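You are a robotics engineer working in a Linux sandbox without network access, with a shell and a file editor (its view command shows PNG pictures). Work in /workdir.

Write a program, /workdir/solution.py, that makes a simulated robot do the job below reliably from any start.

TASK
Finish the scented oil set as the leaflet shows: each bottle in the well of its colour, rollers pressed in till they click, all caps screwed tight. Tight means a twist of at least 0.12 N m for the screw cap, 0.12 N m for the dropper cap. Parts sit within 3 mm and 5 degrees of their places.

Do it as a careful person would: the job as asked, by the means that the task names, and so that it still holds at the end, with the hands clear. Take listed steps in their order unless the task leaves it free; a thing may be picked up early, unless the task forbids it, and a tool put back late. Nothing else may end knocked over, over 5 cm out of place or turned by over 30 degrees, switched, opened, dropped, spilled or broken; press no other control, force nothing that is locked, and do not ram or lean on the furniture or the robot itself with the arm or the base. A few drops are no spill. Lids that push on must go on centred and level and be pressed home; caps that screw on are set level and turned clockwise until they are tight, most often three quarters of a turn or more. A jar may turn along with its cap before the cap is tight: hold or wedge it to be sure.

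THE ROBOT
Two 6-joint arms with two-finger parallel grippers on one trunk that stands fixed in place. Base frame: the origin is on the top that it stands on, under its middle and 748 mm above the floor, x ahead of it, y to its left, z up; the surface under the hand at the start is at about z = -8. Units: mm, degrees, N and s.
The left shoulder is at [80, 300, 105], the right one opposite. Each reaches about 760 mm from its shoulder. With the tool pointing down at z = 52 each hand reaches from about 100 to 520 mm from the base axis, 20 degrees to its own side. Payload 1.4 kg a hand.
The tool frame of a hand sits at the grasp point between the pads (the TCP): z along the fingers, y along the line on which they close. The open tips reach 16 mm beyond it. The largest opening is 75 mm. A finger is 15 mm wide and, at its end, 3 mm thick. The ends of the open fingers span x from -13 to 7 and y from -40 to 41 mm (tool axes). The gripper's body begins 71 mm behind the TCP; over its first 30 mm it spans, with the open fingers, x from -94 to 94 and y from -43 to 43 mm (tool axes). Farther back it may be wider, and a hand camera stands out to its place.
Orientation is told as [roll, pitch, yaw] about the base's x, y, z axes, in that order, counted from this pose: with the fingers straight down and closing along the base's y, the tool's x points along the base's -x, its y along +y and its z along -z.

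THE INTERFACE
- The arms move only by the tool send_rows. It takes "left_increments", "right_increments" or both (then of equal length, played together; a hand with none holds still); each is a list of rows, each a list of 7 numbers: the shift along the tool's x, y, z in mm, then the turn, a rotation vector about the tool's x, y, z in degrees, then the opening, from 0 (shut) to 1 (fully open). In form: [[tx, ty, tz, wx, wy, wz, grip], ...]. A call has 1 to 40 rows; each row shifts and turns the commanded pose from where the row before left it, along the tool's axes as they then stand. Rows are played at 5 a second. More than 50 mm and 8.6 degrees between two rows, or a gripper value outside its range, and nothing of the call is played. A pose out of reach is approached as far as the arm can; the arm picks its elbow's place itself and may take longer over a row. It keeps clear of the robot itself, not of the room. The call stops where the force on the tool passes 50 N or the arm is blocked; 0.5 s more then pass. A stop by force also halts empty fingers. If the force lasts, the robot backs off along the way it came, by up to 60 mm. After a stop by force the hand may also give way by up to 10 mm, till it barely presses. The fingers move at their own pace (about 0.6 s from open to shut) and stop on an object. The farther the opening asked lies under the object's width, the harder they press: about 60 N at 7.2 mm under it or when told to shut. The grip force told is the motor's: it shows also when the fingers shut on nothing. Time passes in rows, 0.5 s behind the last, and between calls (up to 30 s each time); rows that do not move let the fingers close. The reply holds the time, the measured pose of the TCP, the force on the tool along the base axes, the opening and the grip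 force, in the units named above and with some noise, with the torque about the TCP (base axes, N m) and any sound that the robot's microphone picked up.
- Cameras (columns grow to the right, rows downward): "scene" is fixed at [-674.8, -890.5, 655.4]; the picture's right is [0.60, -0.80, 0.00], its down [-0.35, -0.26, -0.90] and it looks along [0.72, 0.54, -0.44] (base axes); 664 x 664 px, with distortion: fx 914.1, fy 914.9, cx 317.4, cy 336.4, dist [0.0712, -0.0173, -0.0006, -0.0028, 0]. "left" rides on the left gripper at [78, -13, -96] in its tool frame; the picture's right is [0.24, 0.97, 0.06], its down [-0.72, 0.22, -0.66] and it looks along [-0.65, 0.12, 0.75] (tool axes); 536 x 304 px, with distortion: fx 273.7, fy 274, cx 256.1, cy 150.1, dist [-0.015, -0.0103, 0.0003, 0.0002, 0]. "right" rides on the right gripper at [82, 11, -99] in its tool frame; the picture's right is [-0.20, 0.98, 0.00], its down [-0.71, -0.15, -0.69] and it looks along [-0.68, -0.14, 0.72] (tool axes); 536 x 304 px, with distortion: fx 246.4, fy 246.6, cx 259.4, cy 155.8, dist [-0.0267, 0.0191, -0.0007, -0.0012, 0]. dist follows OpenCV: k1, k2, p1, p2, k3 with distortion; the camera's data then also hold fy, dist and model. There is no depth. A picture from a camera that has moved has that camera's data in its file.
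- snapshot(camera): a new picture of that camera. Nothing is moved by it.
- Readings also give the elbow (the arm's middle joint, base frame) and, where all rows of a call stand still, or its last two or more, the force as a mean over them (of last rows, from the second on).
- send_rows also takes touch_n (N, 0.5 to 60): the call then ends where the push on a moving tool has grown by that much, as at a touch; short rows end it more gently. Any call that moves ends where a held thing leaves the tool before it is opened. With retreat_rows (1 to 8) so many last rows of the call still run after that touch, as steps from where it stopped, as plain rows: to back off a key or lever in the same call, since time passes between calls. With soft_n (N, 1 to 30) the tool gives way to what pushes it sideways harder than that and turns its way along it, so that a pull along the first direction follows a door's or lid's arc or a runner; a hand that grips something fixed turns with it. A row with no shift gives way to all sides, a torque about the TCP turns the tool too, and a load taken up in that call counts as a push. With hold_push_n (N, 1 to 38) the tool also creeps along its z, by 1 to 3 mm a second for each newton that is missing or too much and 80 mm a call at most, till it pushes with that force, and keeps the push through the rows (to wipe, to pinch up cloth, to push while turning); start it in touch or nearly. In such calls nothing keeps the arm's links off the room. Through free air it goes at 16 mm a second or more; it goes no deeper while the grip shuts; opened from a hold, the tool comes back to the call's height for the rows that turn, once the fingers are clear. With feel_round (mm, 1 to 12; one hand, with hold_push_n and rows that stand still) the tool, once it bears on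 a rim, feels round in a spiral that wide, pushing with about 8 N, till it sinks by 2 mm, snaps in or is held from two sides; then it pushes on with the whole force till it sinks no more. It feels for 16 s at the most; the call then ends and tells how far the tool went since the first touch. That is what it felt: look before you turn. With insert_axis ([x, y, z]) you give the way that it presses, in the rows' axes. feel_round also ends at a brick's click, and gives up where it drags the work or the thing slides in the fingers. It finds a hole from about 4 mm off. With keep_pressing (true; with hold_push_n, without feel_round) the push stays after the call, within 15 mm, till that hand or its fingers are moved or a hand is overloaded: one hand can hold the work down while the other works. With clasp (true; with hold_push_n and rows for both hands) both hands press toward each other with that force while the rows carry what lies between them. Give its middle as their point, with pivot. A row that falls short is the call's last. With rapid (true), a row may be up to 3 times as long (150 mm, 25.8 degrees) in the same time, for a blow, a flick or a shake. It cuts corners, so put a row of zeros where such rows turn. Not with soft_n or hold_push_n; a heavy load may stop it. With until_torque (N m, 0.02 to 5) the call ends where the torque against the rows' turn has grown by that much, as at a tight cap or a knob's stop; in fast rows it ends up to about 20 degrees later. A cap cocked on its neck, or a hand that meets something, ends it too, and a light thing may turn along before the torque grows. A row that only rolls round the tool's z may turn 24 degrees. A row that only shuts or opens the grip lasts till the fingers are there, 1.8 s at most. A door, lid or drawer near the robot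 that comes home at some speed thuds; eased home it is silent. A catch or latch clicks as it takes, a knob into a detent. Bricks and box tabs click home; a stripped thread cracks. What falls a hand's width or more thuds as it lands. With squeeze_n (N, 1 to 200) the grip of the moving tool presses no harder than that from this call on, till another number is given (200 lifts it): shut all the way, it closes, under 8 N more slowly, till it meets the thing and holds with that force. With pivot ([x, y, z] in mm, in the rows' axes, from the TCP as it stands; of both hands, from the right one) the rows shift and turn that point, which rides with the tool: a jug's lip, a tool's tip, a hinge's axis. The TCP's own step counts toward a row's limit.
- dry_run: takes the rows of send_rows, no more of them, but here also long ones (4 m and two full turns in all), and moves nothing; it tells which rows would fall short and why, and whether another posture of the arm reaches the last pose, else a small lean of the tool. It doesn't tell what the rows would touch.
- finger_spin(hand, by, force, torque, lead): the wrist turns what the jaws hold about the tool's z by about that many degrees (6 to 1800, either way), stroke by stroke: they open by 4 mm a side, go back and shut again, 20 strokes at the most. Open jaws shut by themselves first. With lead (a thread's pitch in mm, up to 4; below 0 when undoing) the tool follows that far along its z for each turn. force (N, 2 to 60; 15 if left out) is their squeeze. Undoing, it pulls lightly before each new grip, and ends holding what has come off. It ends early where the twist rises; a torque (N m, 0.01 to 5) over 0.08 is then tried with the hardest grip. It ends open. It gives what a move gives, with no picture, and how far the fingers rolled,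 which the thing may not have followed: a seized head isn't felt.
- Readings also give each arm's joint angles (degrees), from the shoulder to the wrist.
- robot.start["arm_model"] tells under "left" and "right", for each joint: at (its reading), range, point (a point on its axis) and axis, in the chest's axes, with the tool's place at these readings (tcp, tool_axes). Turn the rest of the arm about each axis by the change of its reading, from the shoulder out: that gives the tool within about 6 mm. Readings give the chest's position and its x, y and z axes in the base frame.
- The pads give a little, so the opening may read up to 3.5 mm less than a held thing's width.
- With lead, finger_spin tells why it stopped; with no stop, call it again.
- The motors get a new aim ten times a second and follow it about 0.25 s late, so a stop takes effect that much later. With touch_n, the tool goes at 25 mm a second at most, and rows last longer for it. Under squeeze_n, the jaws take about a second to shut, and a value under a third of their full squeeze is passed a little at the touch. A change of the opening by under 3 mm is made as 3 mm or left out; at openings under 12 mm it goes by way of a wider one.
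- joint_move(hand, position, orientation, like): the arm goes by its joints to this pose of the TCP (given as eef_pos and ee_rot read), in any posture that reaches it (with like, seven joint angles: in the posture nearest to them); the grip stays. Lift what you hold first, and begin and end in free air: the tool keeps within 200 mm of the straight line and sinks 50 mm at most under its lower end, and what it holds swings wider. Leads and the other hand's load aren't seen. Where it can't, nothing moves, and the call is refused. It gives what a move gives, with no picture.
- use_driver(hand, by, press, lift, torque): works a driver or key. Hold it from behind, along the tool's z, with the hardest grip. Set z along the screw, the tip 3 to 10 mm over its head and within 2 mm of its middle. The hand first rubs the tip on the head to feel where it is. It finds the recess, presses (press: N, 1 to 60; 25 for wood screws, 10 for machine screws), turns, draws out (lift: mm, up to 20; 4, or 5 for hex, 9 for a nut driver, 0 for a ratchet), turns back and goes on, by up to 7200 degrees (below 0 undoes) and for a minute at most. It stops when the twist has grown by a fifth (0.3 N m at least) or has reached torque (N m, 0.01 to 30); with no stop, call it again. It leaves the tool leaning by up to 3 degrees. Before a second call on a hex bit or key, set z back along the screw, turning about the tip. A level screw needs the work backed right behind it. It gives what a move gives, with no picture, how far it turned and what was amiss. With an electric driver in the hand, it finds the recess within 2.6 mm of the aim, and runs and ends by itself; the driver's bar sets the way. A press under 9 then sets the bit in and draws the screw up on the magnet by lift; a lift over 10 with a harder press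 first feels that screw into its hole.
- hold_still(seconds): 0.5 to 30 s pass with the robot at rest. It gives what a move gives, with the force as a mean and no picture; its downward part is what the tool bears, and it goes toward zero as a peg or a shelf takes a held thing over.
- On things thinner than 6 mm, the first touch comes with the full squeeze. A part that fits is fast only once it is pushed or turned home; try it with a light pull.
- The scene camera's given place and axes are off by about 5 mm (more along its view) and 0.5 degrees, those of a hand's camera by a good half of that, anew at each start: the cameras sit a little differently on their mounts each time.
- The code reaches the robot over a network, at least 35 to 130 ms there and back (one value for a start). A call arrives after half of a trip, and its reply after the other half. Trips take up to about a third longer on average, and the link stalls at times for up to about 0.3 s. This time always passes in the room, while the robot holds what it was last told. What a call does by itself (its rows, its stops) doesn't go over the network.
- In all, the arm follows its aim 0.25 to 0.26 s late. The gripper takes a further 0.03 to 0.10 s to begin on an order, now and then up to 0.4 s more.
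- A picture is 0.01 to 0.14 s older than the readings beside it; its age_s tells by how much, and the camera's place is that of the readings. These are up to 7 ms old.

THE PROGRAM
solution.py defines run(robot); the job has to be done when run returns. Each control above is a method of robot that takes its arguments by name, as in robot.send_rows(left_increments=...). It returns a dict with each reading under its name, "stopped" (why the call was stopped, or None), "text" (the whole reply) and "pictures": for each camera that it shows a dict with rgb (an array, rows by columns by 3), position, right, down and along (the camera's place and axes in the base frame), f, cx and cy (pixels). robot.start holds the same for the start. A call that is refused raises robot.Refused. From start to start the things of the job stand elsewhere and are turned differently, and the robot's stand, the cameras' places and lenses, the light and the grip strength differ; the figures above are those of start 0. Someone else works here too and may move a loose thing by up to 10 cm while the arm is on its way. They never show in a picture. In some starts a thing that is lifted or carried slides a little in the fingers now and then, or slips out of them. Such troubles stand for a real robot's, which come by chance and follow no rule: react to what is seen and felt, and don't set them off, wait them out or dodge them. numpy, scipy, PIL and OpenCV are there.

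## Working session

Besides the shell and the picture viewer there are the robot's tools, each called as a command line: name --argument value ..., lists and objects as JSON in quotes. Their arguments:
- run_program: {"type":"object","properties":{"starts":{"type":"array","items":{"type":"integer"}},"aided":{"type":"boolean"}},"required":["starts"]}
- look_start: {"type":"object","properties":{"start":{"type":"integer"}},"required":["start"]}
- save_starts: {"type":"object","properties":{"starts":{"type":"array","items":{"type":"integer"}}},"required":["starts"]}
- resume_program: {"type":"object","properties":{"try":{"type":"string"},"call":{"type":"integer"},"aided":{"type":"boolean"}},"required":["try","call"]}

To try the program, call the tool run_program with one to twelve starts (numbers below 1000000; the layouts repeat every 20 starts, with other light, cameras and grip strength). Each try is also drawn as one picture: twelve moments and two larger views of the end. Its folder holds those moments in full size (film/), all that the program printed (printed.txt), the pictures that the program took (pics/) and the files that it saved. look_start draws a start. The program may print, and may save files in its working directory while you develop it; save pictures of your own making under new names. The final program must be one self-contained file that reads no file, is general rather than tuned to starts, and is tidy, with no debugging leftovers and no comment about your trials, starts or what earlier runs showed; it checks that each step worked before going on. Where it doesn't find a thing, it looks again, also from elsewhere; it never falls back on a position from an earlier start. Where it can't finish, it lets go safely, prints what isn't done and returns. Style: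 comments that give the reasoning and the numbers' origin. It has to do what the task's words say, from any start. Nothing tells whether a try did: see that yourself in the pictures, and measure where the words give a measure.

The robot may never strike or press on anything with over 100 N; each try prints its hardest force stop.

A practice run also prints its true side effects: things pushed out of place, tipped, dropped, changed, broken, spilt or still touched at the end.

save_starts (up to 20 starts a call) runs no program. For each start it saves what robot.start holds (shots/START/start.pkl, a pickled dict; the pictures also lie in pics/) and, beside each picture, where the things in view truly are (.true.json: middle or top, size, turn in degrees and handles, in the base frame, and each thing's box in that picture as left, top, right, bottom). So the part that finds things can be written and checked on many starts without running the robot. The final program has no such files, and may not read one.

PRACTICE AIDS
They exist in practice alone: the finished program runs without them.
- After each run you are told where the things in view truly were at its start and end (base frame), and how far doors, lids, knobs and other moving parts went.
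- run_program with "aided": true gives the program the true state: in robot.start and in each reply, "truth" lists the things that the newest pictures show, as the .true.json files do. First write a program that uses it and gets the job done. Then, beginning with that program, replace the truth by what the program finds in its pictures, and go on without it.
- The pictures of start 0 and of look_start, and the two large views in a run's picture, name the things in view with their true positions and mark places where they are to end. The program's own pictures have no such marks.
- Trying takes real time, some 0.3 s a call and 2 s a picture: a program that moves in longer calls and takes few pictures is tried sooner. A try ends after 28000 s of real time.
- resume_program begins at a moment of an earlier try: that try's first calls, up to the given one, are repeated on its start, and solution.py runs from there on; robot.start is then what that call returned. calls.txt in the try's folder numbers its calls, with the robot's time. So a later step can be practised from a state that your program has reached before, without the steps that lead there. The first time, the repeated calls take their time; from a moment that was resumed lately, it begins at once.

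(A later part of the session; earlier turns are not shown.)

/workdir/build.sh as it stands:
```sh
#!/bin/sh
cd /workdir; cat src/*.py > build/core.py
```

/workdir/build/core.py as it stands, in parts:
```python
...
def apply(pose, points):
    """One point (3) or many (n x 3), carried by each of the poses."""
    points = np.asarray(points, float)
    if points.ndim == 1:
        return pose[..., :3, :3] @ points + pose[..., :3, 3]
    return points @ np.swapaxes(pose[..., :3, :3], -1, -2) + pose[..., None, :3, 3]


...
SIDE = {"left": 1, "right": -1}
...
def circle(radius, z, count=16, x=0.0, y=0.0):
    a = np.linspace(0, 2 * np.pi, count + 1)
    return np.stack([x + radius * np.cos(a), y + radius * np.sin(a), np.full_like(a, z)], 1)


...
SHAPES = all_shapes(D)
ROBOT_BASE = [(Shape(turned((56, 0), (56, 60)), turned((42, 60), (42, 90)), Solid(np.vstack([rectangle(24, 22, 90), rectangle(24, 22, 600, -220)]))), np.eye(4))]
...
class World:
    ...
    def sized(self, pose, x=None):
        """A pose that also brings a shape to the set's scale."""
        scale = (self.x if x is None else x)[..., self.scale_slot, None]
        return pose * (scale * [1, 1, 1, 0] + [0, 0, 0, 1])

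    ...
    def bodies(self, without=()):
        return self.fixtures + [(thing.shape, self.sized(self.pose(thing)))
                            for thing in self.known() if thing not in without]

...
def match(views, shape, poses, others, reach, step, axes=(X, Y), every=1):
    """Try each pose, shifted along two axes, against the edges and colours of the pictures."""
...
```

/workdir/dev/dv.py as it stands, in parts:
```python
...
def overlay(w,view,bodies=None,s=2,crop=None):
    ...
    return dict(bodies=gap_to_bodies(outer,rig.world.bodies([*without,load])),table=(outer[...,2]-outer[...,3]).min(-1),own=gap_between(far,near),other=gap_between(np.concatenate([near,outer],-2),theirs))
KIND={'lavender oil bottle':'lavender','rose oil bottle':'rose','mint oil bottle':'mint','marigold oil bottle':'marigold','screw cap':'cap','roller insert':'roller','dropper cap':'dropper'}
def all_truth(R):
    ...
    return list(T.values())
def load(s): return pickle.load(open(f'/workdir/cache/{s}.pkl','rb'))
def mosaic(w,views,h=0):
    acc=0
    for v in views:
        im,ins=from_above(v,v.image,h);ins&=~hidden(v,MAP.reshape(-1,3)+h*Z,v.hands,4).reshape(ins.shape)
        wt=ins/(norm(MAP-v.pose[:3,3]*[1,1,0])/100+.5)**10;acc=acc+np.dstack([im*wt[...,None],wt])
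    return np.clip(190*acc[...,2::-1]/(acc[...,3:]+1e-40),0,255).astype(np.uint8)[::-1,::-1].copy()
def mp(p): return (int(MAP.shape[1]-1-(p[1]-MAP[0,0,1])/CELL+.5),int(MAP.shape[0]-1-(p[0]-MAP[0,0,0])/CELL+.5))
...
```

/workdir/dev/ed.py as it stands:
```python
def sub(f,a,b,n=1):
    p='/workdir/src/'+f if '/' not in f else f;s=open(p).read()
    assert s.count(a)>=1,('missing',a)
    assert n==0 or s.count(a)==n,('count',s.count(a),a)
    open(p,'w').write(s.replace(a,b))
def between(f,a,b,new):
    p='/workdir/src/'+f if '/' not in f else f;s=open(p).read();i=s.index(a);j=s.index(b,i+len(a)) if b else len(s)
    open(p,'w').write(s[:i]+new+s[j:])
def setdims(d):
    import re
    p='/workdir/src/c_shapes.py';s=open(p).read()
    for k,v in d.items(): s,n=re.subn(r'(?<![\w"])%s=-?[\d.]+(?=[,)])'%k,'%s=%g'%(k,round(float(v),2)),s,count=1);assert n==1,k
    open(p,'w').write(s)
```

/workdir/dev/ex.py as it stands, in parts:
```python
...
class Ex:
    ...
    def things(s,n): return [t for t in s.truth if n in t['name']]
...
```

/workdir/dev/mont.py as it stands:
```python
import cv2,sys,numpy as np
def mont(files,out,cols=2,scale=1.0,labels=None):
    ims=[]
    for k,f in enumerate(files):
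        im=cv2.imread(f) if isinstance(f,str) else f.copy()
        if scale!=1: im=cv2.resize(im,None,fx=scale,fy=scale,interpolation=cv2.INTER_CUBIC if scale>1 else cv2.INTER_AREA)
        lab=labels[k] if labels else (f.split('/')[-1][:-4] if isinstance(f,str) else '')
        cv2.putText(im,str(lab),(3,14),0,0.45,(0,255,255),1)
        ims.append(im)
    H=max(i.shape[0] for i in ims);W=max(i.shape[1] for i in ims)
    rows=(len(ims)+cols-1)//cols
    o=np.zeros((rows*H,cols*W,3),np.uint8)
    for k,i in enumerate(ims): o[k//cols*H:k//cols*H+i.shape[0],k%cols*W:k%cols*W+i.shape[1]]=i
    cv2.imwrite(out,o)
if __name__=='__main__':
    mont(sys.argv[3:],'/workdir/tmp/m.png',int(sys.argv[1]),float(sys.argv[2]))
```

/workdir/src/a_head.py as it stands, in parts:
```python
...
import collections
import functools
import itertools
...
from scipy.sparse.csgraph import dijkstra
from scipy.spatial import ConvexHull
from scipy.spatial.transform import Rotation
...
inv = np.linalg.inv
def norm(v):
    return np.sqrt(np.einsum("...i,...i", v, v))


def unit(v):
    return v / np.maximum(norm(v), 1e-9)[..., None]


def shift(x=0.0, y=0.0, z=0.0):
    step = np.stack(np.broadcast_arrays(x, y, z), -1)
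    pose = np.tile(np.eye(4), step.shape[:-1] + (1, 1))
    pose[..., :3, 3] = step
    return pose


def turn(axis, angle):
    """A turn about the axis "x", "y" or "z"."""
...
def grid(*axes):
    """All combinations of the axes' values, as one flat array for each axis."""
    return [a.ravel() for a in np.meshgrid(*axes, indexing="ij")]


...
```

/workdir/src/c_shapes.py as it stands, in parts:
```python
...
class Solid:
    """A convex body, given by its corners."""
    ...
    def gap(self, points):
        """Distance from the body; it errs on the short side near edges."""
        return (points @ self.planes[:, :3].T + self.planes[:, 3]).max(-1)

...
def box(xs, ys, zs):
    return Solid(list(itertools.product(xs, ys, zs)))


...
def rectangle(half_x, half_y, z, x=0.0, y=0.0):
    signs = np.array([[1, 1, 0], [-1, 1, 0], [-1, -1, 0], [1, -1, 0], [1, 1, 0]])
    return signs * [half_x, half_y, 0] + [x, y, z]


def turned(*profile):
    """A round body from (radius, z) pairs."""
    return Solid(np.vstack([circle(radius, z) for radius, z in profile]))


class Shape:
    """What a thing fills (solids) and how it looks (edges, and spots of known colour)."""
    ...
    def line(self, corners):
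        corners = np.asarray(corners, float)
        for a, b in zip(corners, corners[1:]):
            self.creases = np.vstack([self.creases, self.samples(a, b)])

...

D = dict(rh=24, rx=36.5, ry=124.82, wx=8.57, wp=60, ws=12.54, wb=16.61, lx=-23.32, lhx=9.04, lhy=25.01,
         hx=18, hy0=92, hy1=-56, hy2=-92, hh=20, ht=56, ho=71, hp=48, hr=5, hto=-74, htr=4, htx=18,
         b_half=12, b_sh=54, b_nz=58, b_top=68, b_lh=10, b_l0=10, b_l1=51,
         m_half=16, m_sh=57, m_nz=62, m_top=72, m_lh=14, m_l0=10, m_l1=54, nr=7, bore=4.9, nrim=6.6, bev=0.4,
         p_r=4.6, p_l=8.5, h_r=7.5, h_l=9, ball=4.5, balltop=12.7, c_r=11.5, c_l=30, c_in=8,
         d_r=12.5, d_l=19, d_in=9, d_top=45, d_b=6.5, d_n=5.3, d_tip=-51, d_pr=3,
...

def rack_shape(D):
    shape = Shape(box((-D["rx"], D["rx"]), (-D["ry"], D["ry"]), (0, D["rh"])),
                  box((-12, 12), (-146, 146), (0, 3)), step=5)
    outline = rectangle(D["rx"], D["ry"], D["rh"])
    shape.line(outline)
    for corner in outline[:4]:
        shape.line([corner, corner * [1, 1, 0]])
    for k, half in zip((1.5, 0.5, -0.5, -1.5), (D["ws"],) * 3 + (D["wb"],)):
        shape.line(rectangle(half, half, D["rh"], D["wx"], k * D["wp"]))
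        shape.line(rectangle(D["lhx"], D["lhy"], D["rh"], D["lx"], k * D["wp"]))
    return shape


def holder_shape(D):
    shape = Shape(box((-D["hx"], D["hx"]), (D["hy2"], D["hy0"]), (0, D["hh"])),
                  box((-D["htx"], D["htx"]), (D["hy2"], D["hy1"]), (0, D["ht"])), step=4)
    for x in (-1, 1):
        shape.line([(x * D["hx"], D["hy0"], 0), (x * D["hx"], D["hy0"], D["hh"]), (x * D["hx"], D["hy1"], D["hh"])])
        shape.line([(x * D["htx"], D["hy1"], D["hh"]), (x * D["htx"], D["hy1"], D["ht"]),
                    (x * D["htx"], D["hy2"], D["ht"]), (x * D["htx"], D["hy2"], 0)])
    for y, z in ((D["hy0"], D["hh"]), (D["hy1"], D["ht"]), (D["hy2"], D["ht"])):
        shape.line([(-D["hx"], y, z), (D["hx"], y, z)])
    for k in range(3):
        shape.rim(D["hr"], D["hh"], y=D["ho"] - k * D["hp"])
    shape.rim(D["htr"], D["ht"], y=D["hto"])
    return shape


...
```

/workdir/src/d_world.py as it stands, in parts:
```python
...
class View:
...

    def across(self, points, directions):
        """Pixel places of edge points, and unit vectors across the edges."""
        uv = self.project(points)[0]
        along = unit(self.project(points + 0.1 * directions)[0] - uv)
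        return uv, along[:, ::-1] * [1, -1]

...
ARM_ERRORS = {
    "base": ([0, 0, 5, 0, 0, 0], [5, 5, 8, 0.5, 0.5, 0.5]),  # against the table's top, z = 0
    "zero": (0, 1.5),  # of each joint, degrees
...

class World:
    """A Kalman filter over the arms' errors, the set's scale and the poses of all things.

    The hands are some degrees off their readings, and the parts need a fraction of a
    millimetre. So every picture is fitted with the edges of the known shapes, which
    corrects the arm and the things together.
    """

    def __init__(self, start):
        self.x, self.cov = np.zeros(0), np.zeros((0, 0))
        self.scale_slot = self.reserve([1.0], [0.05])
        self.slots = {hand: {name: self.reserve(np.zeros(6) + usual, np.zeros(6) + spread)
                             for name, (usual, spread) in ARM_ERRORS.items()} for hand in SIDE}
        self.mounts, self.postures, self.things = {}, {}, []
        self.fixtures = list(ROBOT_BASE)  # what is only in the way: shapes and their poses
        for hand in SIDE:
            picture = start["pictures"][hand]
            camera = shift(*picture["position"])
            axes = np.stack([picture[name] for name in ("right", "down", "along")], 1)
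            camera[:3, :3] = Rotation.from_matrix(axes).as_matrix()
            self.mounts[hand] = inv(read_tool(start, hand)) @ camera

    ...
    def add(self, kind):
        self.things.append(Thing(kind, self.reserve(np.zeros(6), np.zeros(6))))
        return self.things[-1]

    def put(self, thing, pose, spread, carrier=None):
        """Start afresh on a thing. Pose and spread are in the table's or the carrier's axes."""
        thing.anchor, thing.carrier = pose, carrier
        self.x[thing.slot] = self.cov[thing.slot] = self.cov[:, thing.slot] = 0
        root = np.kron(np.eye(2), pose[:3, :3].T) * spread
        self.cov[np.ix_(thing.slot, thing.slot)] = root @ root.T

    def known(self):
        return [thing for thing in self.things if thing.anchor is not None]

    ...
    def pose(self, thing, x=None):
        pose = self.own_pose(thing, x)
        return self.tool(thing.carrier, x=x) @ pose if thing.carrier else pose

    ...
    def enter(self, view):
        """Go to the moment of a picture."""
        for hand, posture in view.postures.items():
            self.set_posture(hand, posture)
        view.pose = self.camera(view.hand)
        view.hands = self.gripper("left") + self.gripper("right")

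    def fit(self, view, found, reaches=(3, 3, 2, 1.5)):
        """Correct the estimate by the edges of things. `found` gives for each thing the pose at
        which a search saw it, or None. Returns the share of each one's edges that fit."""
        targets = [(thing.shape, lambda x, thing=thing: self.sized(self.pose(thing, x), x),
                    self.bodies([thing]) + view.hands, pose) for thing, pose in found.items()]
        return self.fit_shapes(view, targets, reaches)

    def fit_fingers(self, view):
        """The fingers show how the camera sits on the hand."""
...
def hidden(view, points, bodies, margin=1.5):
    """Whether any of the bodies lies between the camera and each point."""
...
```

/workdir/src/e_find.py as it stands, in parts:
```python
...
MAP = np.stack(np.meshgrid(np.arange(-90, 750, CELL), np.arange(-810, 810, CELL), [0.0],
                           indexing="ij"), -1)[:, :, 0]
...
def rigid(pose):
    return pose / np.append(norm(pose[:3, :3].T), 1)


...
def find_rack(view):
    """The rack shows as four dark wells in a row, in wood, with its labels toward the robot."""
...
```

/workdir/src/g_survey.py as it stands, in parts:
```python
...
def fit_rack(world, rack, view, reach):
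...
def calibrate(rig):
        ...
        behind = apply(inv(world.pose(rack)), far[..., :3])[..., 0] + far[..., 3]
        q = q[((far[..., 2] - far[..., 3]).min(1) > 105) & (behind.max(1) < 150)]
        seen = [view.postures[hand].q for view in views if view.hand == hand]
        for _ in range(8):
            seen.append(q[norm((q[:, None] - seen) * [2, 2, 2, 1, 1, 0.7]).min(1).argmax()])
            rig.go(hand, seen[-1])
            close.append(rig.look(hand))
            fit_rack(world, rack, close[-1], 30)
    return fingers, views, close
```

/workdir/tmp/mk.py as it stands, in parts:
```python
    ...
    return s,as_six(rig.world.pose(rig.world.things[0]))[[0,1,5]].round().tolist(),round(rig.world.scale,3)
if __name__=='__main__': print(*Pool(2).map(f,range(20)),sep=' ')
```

View /workdir/tmp/m.png

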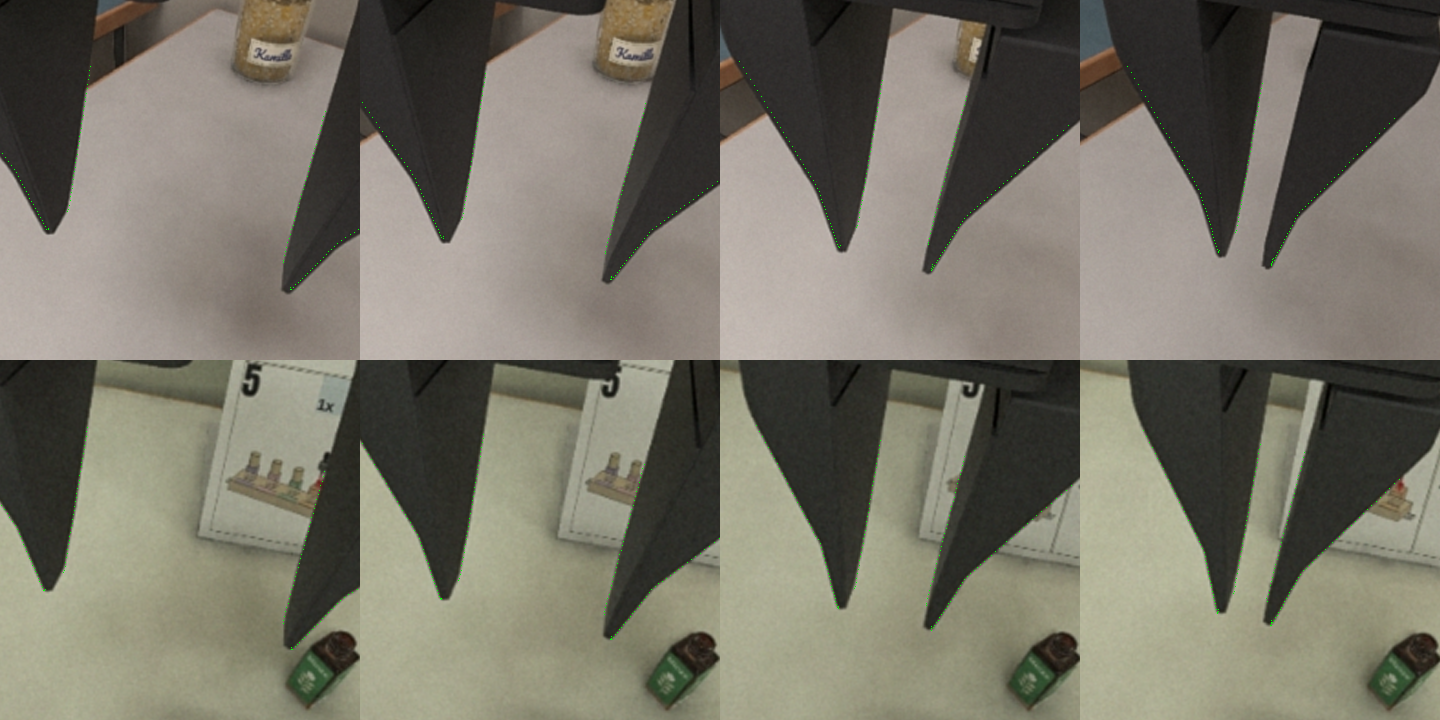

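```bash
cd /workdir; python3 - <<'E'
import sys;sys.path.insert(0,'dev')
from ed import *
setdims({'rx': 36.55, 'ry': 124.83, 'wx': 8.62, 'ws': 12.59, 'wb': 16.65, 'lx': -23.18, 'lhx': 9.04, 'lhy': 25.04, 'fx': 5.7, 'fz': 15.7, 'fx0': -3.9, 'ft0': 2.7, 'ft1': 7.6, 'fz1': -12.0, 'ft2': 22.2, 'fsx': -54.6, 'fsy': 2.2, 'fy0': -0.44})
between('d_world.py','    "base": (','}\n\n\nclass World','''    "base": ([0, 0, 1, 0, -1.2, 0], [4, 4, 6, 0.3, 0.5, 0.3]),  # against the table's top, z = 0
    "zero": (0, [1, 0.6, 0.6, 2.5, 2, 2.5]),  # of each joint, degrees
    "gain": (0, 0.0015),
    "sag": ([0, 0.06, 0.045, 0.41, 0.82, 0.82], [0, 0.03, 0.03, 0.15, 0.25, 0]),  # degrees a N m
    "play": ([0.14, 0.03, 0.02, 0.03, 0.03, 0.05], 0.025),  # a link trails its motor
    "mount": (0, [2.3, 2.3, 4, 0.25, 0.25, 0.2]),  # of the camera
    "slack": (0, [0.06, 0.05, 0.05, 0.06, 0.06, 0.08]),  # the rest, new with each posture
''')
between('d_world.py','        self.mounts, self.postures, self.things','        self.fixtures','        self.mounts, self.postures, self.things = {}, {}, []\n')
sub('d_world.py','    def known(self):','''    def reconsider(self):
        """Keep the estimate but doubt it as at first, to go over the same pictures again."""
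        count = len(self.first_cov)
        self.cov[:count] = self.cov[:, :count] = 0
        self.cov[:count, :count] = self.first_cov

    def known(self):''')
sub('d_world.py','        self.mounts, self.postures, self.things','        self.first_cov = self.cov.copy()\n        self.mounts, self.postures, self.things')
sub('g_survey.py','''    return fingers, views, close
''','''    world.reconsider()
    world.put(rack, world.pose(rack), [10, 10, 0, 0, 0, 3])
    for view in fingers:
        world.fit_fingers(view)
    for view in close + views:
        fit_rack(world, rack, view, 9)
    return fingers, views, close
''')
E
./build.sh; cat > tmp/mk2.py <<'E'
import sys;sys.path.insert(0,'dev')
from dv import *
from multiprocessing import Pool
def f(s):
    d=load(s);w0=d['w'];w=World(d['start']);rack=w.add('rack');w.put(rack,w0.things[0].anchor,[10,10,0,0,0,3]);x0=w.x.copy();w.x[:]=w0.x[:len(w.x)]
    for h in SIDE:
        for k in ('gain','sag','play','mount'): w.x[w.slots[h][k]]=x0[w.slots[h][k]]
    for v in d['fingers']: w.fit_fingers(v)
    for v in d['close']+d['views']: fit_rack(w,rack,v,9)
    for v in d['fingers']+d['views']+d['close']: w.enter(v)
    d['w']=w;pickle.dump(d,open(f'cache/{s}.pkl','wb'))
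    return [(s,t['kind'],t['tilt'],t['centre'],t['foot_top_z']) for t in d['truth'] if t['tilt'] not in (0,90) or (t['tilt']==0 and t['kind'] in('cap','roller','dropper'))],{t['kind']:np.array(t['size'])/w.scale for t in d['truth']},len([t for t in d['truth'] if t['kind'] in SHAPES])
if __name__=='__main__':
    o=Pool(2).map(f,range(20));print(sum([a[0] for a in o],[]),[a[2] for a in o])
    for k in ('rose','marigold','cap','roller','dropper'): print(k,np.mean([a[1][k] for a in o],0),np.std([a[1][k] for a in o],0))
E
python3 tmp/mk2.py; cat > tmp/a.py <<'E'
import sys;sys.path.insert(0,'dev')
from dv import *
ims=[]
for s in (0,2,5,12,13,18):
    d=load(s);im=mosaic(d['w'],d['views'],10)
    for t in d['truth']: cv2.circle(im,mp(t['centre']),9,(0,0,255) if t['kind']=='roller' else (255,0,0))
    for sh,P in ROBOT_BASE: cv2.polylines(im,[cv2.convexHull(np.array([mp(p) for p in apply(P,sh.solids[0].corners)]))],True,(0,255,0))
    ims.append(im)
mont(ims,'tmp/m.png',2,1.4)
E
python3 tmp/a.py
```

```text
[(2, 'dropper', 97, [427.0, -69.0, 6.0], [-15.0, 27.0]), (6, 'roller', 0, [282.0, -108.0, 10.0], [-1.0, 20.0])] [11, 11, 11, 11, 11, 11, 11, 11, 11, 11, 11, 11, 11, 11, 11, 11, 11, 11, 11, 11]
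rose [23.98 23.98 67.94] [0.37 0.37 0.33]
marigold [32.06 32.06 71.99] [0.28 0.28 0.35]
cap [23.04 23.04 29.98] [0.36 0.36 0.29]
roller [14.97 14.97 21.01] [0.25 0.25 0.34]
dropper [25.02 25.02 96.03] [0.34 0.34 0.25]
```

View /workdir/tmp/m.png

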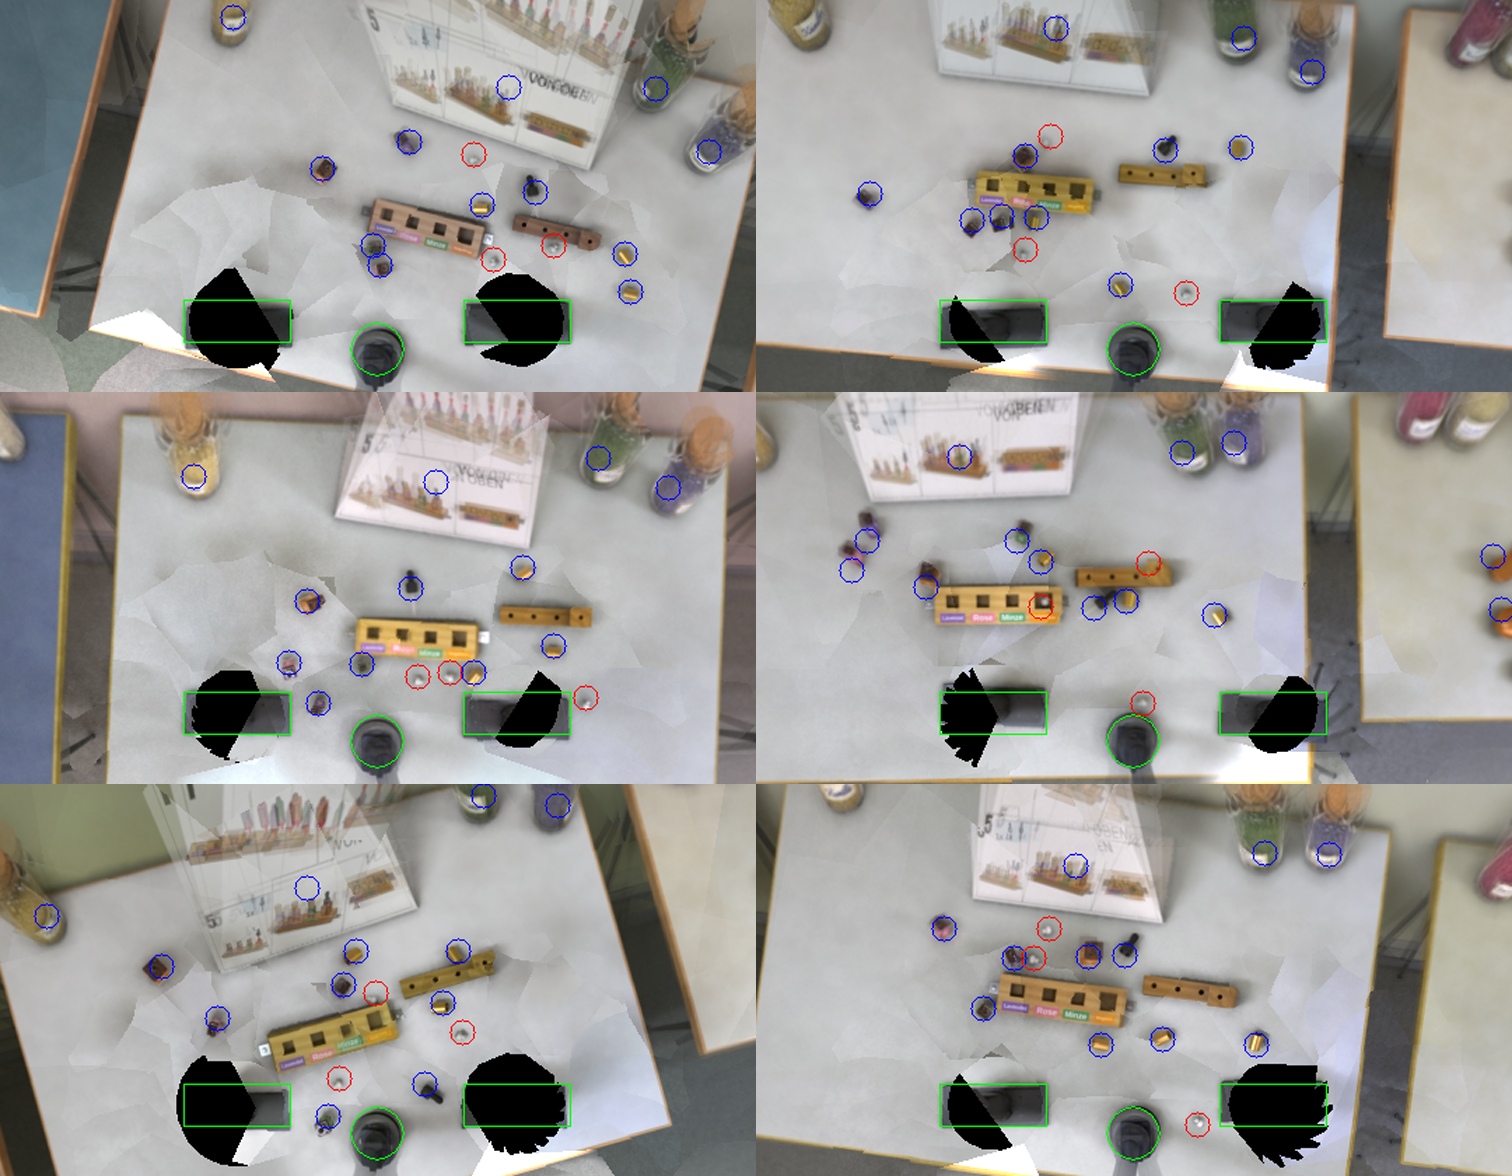

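```bash
cd /workdir; cat > tmp/a.py <<'E'
import sys;sys.path.insert(0,'dev')
from dv import *
d=load(12);w=d['w'];rack=w.things[0];ims=[];o=[]
for h in SIDE: print(h,*[f'{k} {w.x[i]*(100 if k=="gain" else 1)}' for k,i in w.slots[h].items() if k in('base','zero','sag','mount')])
for v in d['views']+d['close']:
    w.enter(v);m=match([v],rack.shape,w.sized(w.pose(rack))[None],w.bodies([rack]),6,1,every=3);o.append((v.hand[0],round(float(m.score),2),int(m.count)))
print(*[f'{a}{b}/{c}' for a,b,c in o])
for v in [d['views'][k] for k in (2,4,8,10)]+d['close'][6:10]: ims.append(overlay(w,v,[(rack.shape,w.sized(w.pose(rack)))],s=1))
mont(ims,'tmp/m.png',3)
E
python3 tmp/a.py
```

```text
left base [-8.4   2.32  6.86  0.34  0.15 -0.12] zero [-1.49 -0.9   0.04 -5.34  1.59  2.03] sag [0.   0.09 0.05 0.42 0.96 0.82] mount [-1.43  0.96 -2.52 -0.02 -0.17 -0.26]
right base [ 8.02 -0.59 -0.76 -0.07 -0.54 -0.19] zero [-1.66  0.43 -0.35  4.68  1.42 -0.34] sag [0.   0.01 0.06 0.37 0.62 0.82] mount [-2.   -4.15  0.1   0.12  0.09 -0.22]
l0.73/114 l0.72/97 l0.65/57 l0.29/7 l0.0/0 l0.0/0 l0.76/106 l0.7/66 l0.64/35 l0.23/3 l0.0/0 l0.0/0 l0.0/0 l0.0/0 l0.0/0 r0.0/0 r0.0/0 r0.36/36 r0.37/12 r0.61/35 r0.64/101 r0.0/0 r0.0/0 r0.0/0 r0.0/0 r0.0/0 r0.0/0 r0.0/0 r0.0/0 r0.0/0 r0.69/105 r0.74/82 r0.69/104 r0.7/85 r0.68/99 r0.72/114 r0.7/99 r0.69/114 l0.61/54 l0.69/48 l0.72/112 l0.67/75 l0.64/55 l0.71/63 l0.72/92 l0.69/68
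```

View /workdir/tmp/m.png

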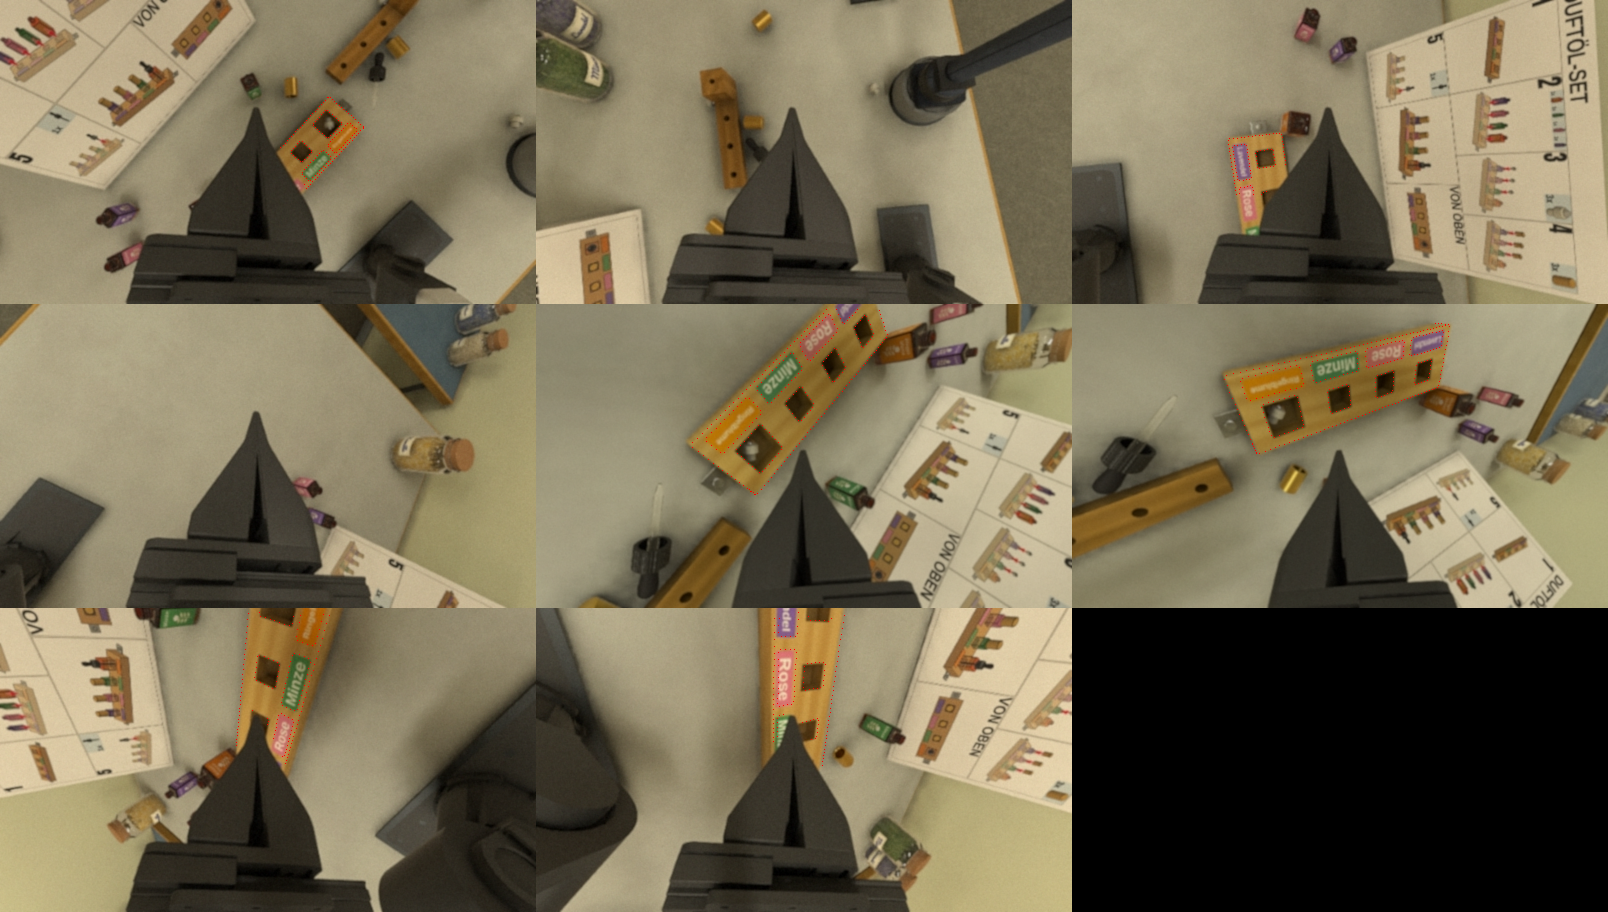

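```bash
cd /workdir; python3 - <<'E'
import sys;sys.path.insert(0,'dev')
from ed import *
between('d_world.py','    def reconsider(self):','    def known(self):','''    @contextlib.contextmanager
    def reconsidering(self):
        """To go over the same pictures again, now from close to the answer: the estimate is
        doubted as at first, and at the end its head start is taken out of the result."""
        count = len(self.usual)
        head_start = (self.x[:count] - self.usual) / (self.first_doubt + 1e-12)
        self.cov[:count] = self.cov[:, :count] = 0
        self.cov[:count, :count] = np.diag(self.first_doubt)
        yield
        self.x -= self.cov[:, :count] @ head_start

''')
sub('d_world.py','        self.first_cov = self.cov.copy()\n','        self.usual, self.first_doubt = self.x.copy(), np.diag(self.cov).copy()\n')
sub('a_head.py','import functools','import contextlib\nimport functools')
between('g_survey.py','    world.reconsider()','    return fingers, views','''    with world.reconsidering():
        world.put(rack, world.pose(rack), [30, 30, 0, 0, 0, 5])
        for view in fingers:
            world.fit_fingers(view)
        for view in close + views:
            fit_rack(world, rack, view, 9)
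''')
sub('d_world.py','    def across(self, points','''    def rays(self, uv):
        """Unit vectors from the camera through pixel places."""
        flat = cv2.undistortPoints(((uv - self.centre) / self.focal)[:, None], np.eye(3), np.array(self.distortion))
        return unit(np.insert(flat[:, 0], 2, 1, axis=1)) @ self.pose[:3, :3].T

    def across(self, points''')
between('c_shapes.py','def rack_shape(D):','def holder_shape','''def rack_shape(D):
    wells = [(k * D["wp"], half) for k, half in zip((1.5, 0.5, -0.5, -1.5), (D["ws"],) * 3 + (D["wb"],))]
    across, height = (-D["rx"], D["rx"]), (0, D["rh"])
    shape = Shape(box(across, (-D["ry"], D["ry"]), (0, D["floor"])), step=5)
    shape.solids += [box((-13, 13), (-150, 150), (0, 3)), box((-6, 6), (-145, 145), (0, 6))]  # brackets, screws
    ends = [D["ry"], *(y + side * half for y, half in wells for side in (1, -1)), -D["ry"]]
    shape.solids += [box(across, ys, height) for ys in zip(ends[::2], ends[1::2])]
    outline = rectangle(D["rx"], D["ry"], D["rh"])
    shape.line(outline)
    for corner in outline[:4]:
        shape.line([corner, corner * [1, 1, 0]])
    for y, half in wells:
        shape.solids += [box((side * D["rx"], D["wx"] + side * half), (y - 30, y + 30), height) for side in (1, -1)]
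        shape.line(rectangle(half, half, D["rh"] + D["wz"], D["wx"], y))
        shape.line(rectangle(D["lhx"], D["lhy"], D["rh"] + D["lz"], D["lx"], y))
    return shape


''')
sub('c_shapes.py','D = dict(rh=24,','D = dict(floor=6, wz=0, lz=0, rh=24,')
E
cat >> src/e_find.py <<'E'
def surface_points(views):
    """Points in space, from features that two pictures share."""
    sift, features, points = cv2.SIFT_create(500, contrastThreshold=0.02), [], []
    for view in views:
        keys, looks = sift.detectAndCompute(cv2.cvtColor(view.rgb, cv2.COLOR_RGB2GRAY), None)
        if len(keys) > 1:
            rays = view.rays(np.array([key.pt for key in keys]))
            free = ~hidden(view, view.pose[:3, 3] + 900 * rays, view.hands, 6)
            features.append((view.pose[:3, 3], rays[free], unit(looks[free])))
    for (a, rays_a, looks_a), (b, rays_b, looks_b) in itertools.combinations(features, 2):
        i, j = np.nonzero(looks_a @ looks_b.T > 0.93)
        normal = np.cross(rays_a[i], rays_b[j]) + 1e-9
        depth = np.sum(np.cross(b - a, rays_b[j]) * normal, 1) / norm(normal) ** 2
        meet = (np.abs(unit(normal) @ (b - a)) < 2.5) & (norm(normal) > 0.15) & (depth > 150) & (depth < 800)
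        points.append(a + (depth[:, None] * rays_a[i])[meet])
    points = np.vstack(points)
    points = points[(points[:, 0] > 150) & (points[:, 2] > 35) & (points[:, 2] < 330)]
    return points[KDTree(points).query_ball_point(points, 12, return_length=True) > 3]


def find_tall_things(views):
    """Bodies for what the arms must keep off: the leaflet, a board that leans away from the
    robot, and a column for anything else that is taller than a bottle."""
    points, bodies = surface_points(views), []
    boards = []
    for yaw, lean in zip(*grid(np.arange(-60, 61, 1.5), np.arange(15, 50, 1.5))):
        axes = turn("z", yaw) @ turn("y", lean)
        counts, levels = np.histogram(points @ axes[:3, 0], np.arange(100, 800, 3.0))
        counts = np.convolve(counts, [1, 2, 1], "same")
        boards.append((counts.max(), axes @ shift(levels[counts.argmax()] + 1.5)))
    count, pose = max(boards, key=lambda board: board[0])
    if count > 60:
        local = apply(inv(pose), points)
        along = np.sort(local[np.abs(local[:, 0]) < 5, 1])
        along = max(np.split(along, 1 + np.nonzero(np.diff(along) > 60)[0]), key=len)
        foot = -pose[2, 3] / pose[2, 2]
        face = apply(pose, np.stack(grid([-4], [along[0] - 35, along[-1] + 35], [foot, foot + 360]), 1))
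        bodies.append((Shape(Solid(np.vstack([face, face * [1, 1, 0]]))), np.eye(4)))
        points = points[bodies[0][0].solids[0].gap(points) > 25]
    points = points[points[:, 2] > 95]
    while len(points):
        near = norm((points[:, None] - points)[..., :2]) < 50
        crowd = near[near.sum(1).argmax()]
        if crowd.sum() < 6:
            break
        top = np.percentile(points[crowd, 2], 90) + 30
        bodies.append((Shape(turned((65, 0), (65, top))), shift(*points[crowd, :2].mean(0))))
        points = points[~crowd]
    return bodies


E
python3 - <<'E'
import sys;sys.path.insert(0,'dev')
from ed import *
sub('a_head.py','import ConvexHull','import ConvexHull, KDTree')
E
./build.sh; sed -i 's/rig.go=lambda h,q:.*$/pass/' tmp/mk.py; cat > tmp/mk.py <<'E'
import sys;sys.path.insert(0,'dev')
from dv import *
from multiprocessing import Pool
def f(s):
    d=load(s);w=World(d['start']);fingers,views,close=d['fingers'],d['views'],d['close']
    for v in fingers: w.fit_fingers(v)
    S=[]
    for v in views:
        w.enter(v);m=find_rack(v) if abs(v.pose[1,3])<330 else None
        if m: S.append((m,v))
    found,view=max(S,key=lambda a:a[0].score);rack=w.add('rack');w.put(rack,rigid(found.pose),[30,30,0,0,0,5]);w.enter(view);w.fit(view,{rack:found.pose});su=[]
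    for v in sorted(views,key=lambda view:norm(view.pose[:3,3]-found.pose[:3,3]))+close: w.surprise=0;m=fit_rack(w,rack,v,30);su.append((round(w.surprise),round(m.score,2),m.count))
    with w.reconsidering():
        w.put(rack,w.pose(rack),[30,30,0,0,0,5])
        for v in fingers: w.fit_fingers(v)
        for v in close+views: fit_rack(w,rack,v,9)
    for v in fingers+views+close: w.enter(v)
    d['w']=w;pickle.dump(d,open(f'cache/{s}.pkl','wb'));return s,[float(x) for x in max(su)]
if __name__=='__main__': print(*Pool(2).map(f,range(20)))
E
python3 tmp/mk.py; cat > tmp/a.py <<'E'
import sys;sys.path.insert(0,'dev')
from dv import *
from multiprocessing import Pool
def f(s):
    d=load(s);V=d['views']+d['close'];t0=time.time();B=find_tall_things(V);t0=time.time()-t0;P=surface_points(V);im=np.full(MAP.shape,255,np.uint8)
    for p in P: cv2.circle(im,mp(p),1,(0,0,255) if p[2]>95 else (255,150,0),-1)
    for t in d['truth']:
        if t['kind'] not in SHAPES: cv2.polylines(im,[np.array([mp(p) for p in apply(shift(*t['centre'])@turn('z',t['yaw']),rectangle(t['size'][0]/2,t['size'][1]/2,0))])],True,(0,0,0))
    for sh,T in B: cv2.polylines(im,[cv2.convexHull(np.array([mp(p) for p in apply(T,sh.solids[0].corners)]))],True,(0,180,0),2)
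    cv2.putText(im,f'{s} {len(P)} {t0:.1f}',(5,270),0,0.7,(0,0,0));im[:2]=im[:,:2]=0;return im
if __name__=='__main__': mont(Pool(2).map(f,range(20)),'tmp/m.png',4,0.7)
E
python3 tmp/a.py
```

```text
(0, [10.0, 0.57, 116.0]) (1, [3.0, 0.66, 71.0]) (2, [18.0, 0.72, 75.0]) (3, [3.0, 0.6, 67.0]) (4, [5.0, 0.64, 52.0]) (5, [10.0, 0.63, 114.0]) (6, [17.0, 0.52, 111.0]) (7, [43.0, 0.61, 98.0]) (8, [18.0, 0.56, 115.0]) (9, [4.0, 0.68, 84.0]) (10, [7.0, 0.62, 77.0]) (11, [4.0, 0.6, 90.0]) (12, [38.0, 0.71, 48.0]) (13, [10.0, 0.61, 80.0]) (14, [3.0, 0.64, 93.0]) (15, [4.0, 0.68, 107.0]) (16, [12.0, 0.63, 105.0]) (17, [6.0, 0.54, 105.0]) (18, [4.0, 0.66, 65.0]) (19, [4.0, 0.67, 61.0])
```

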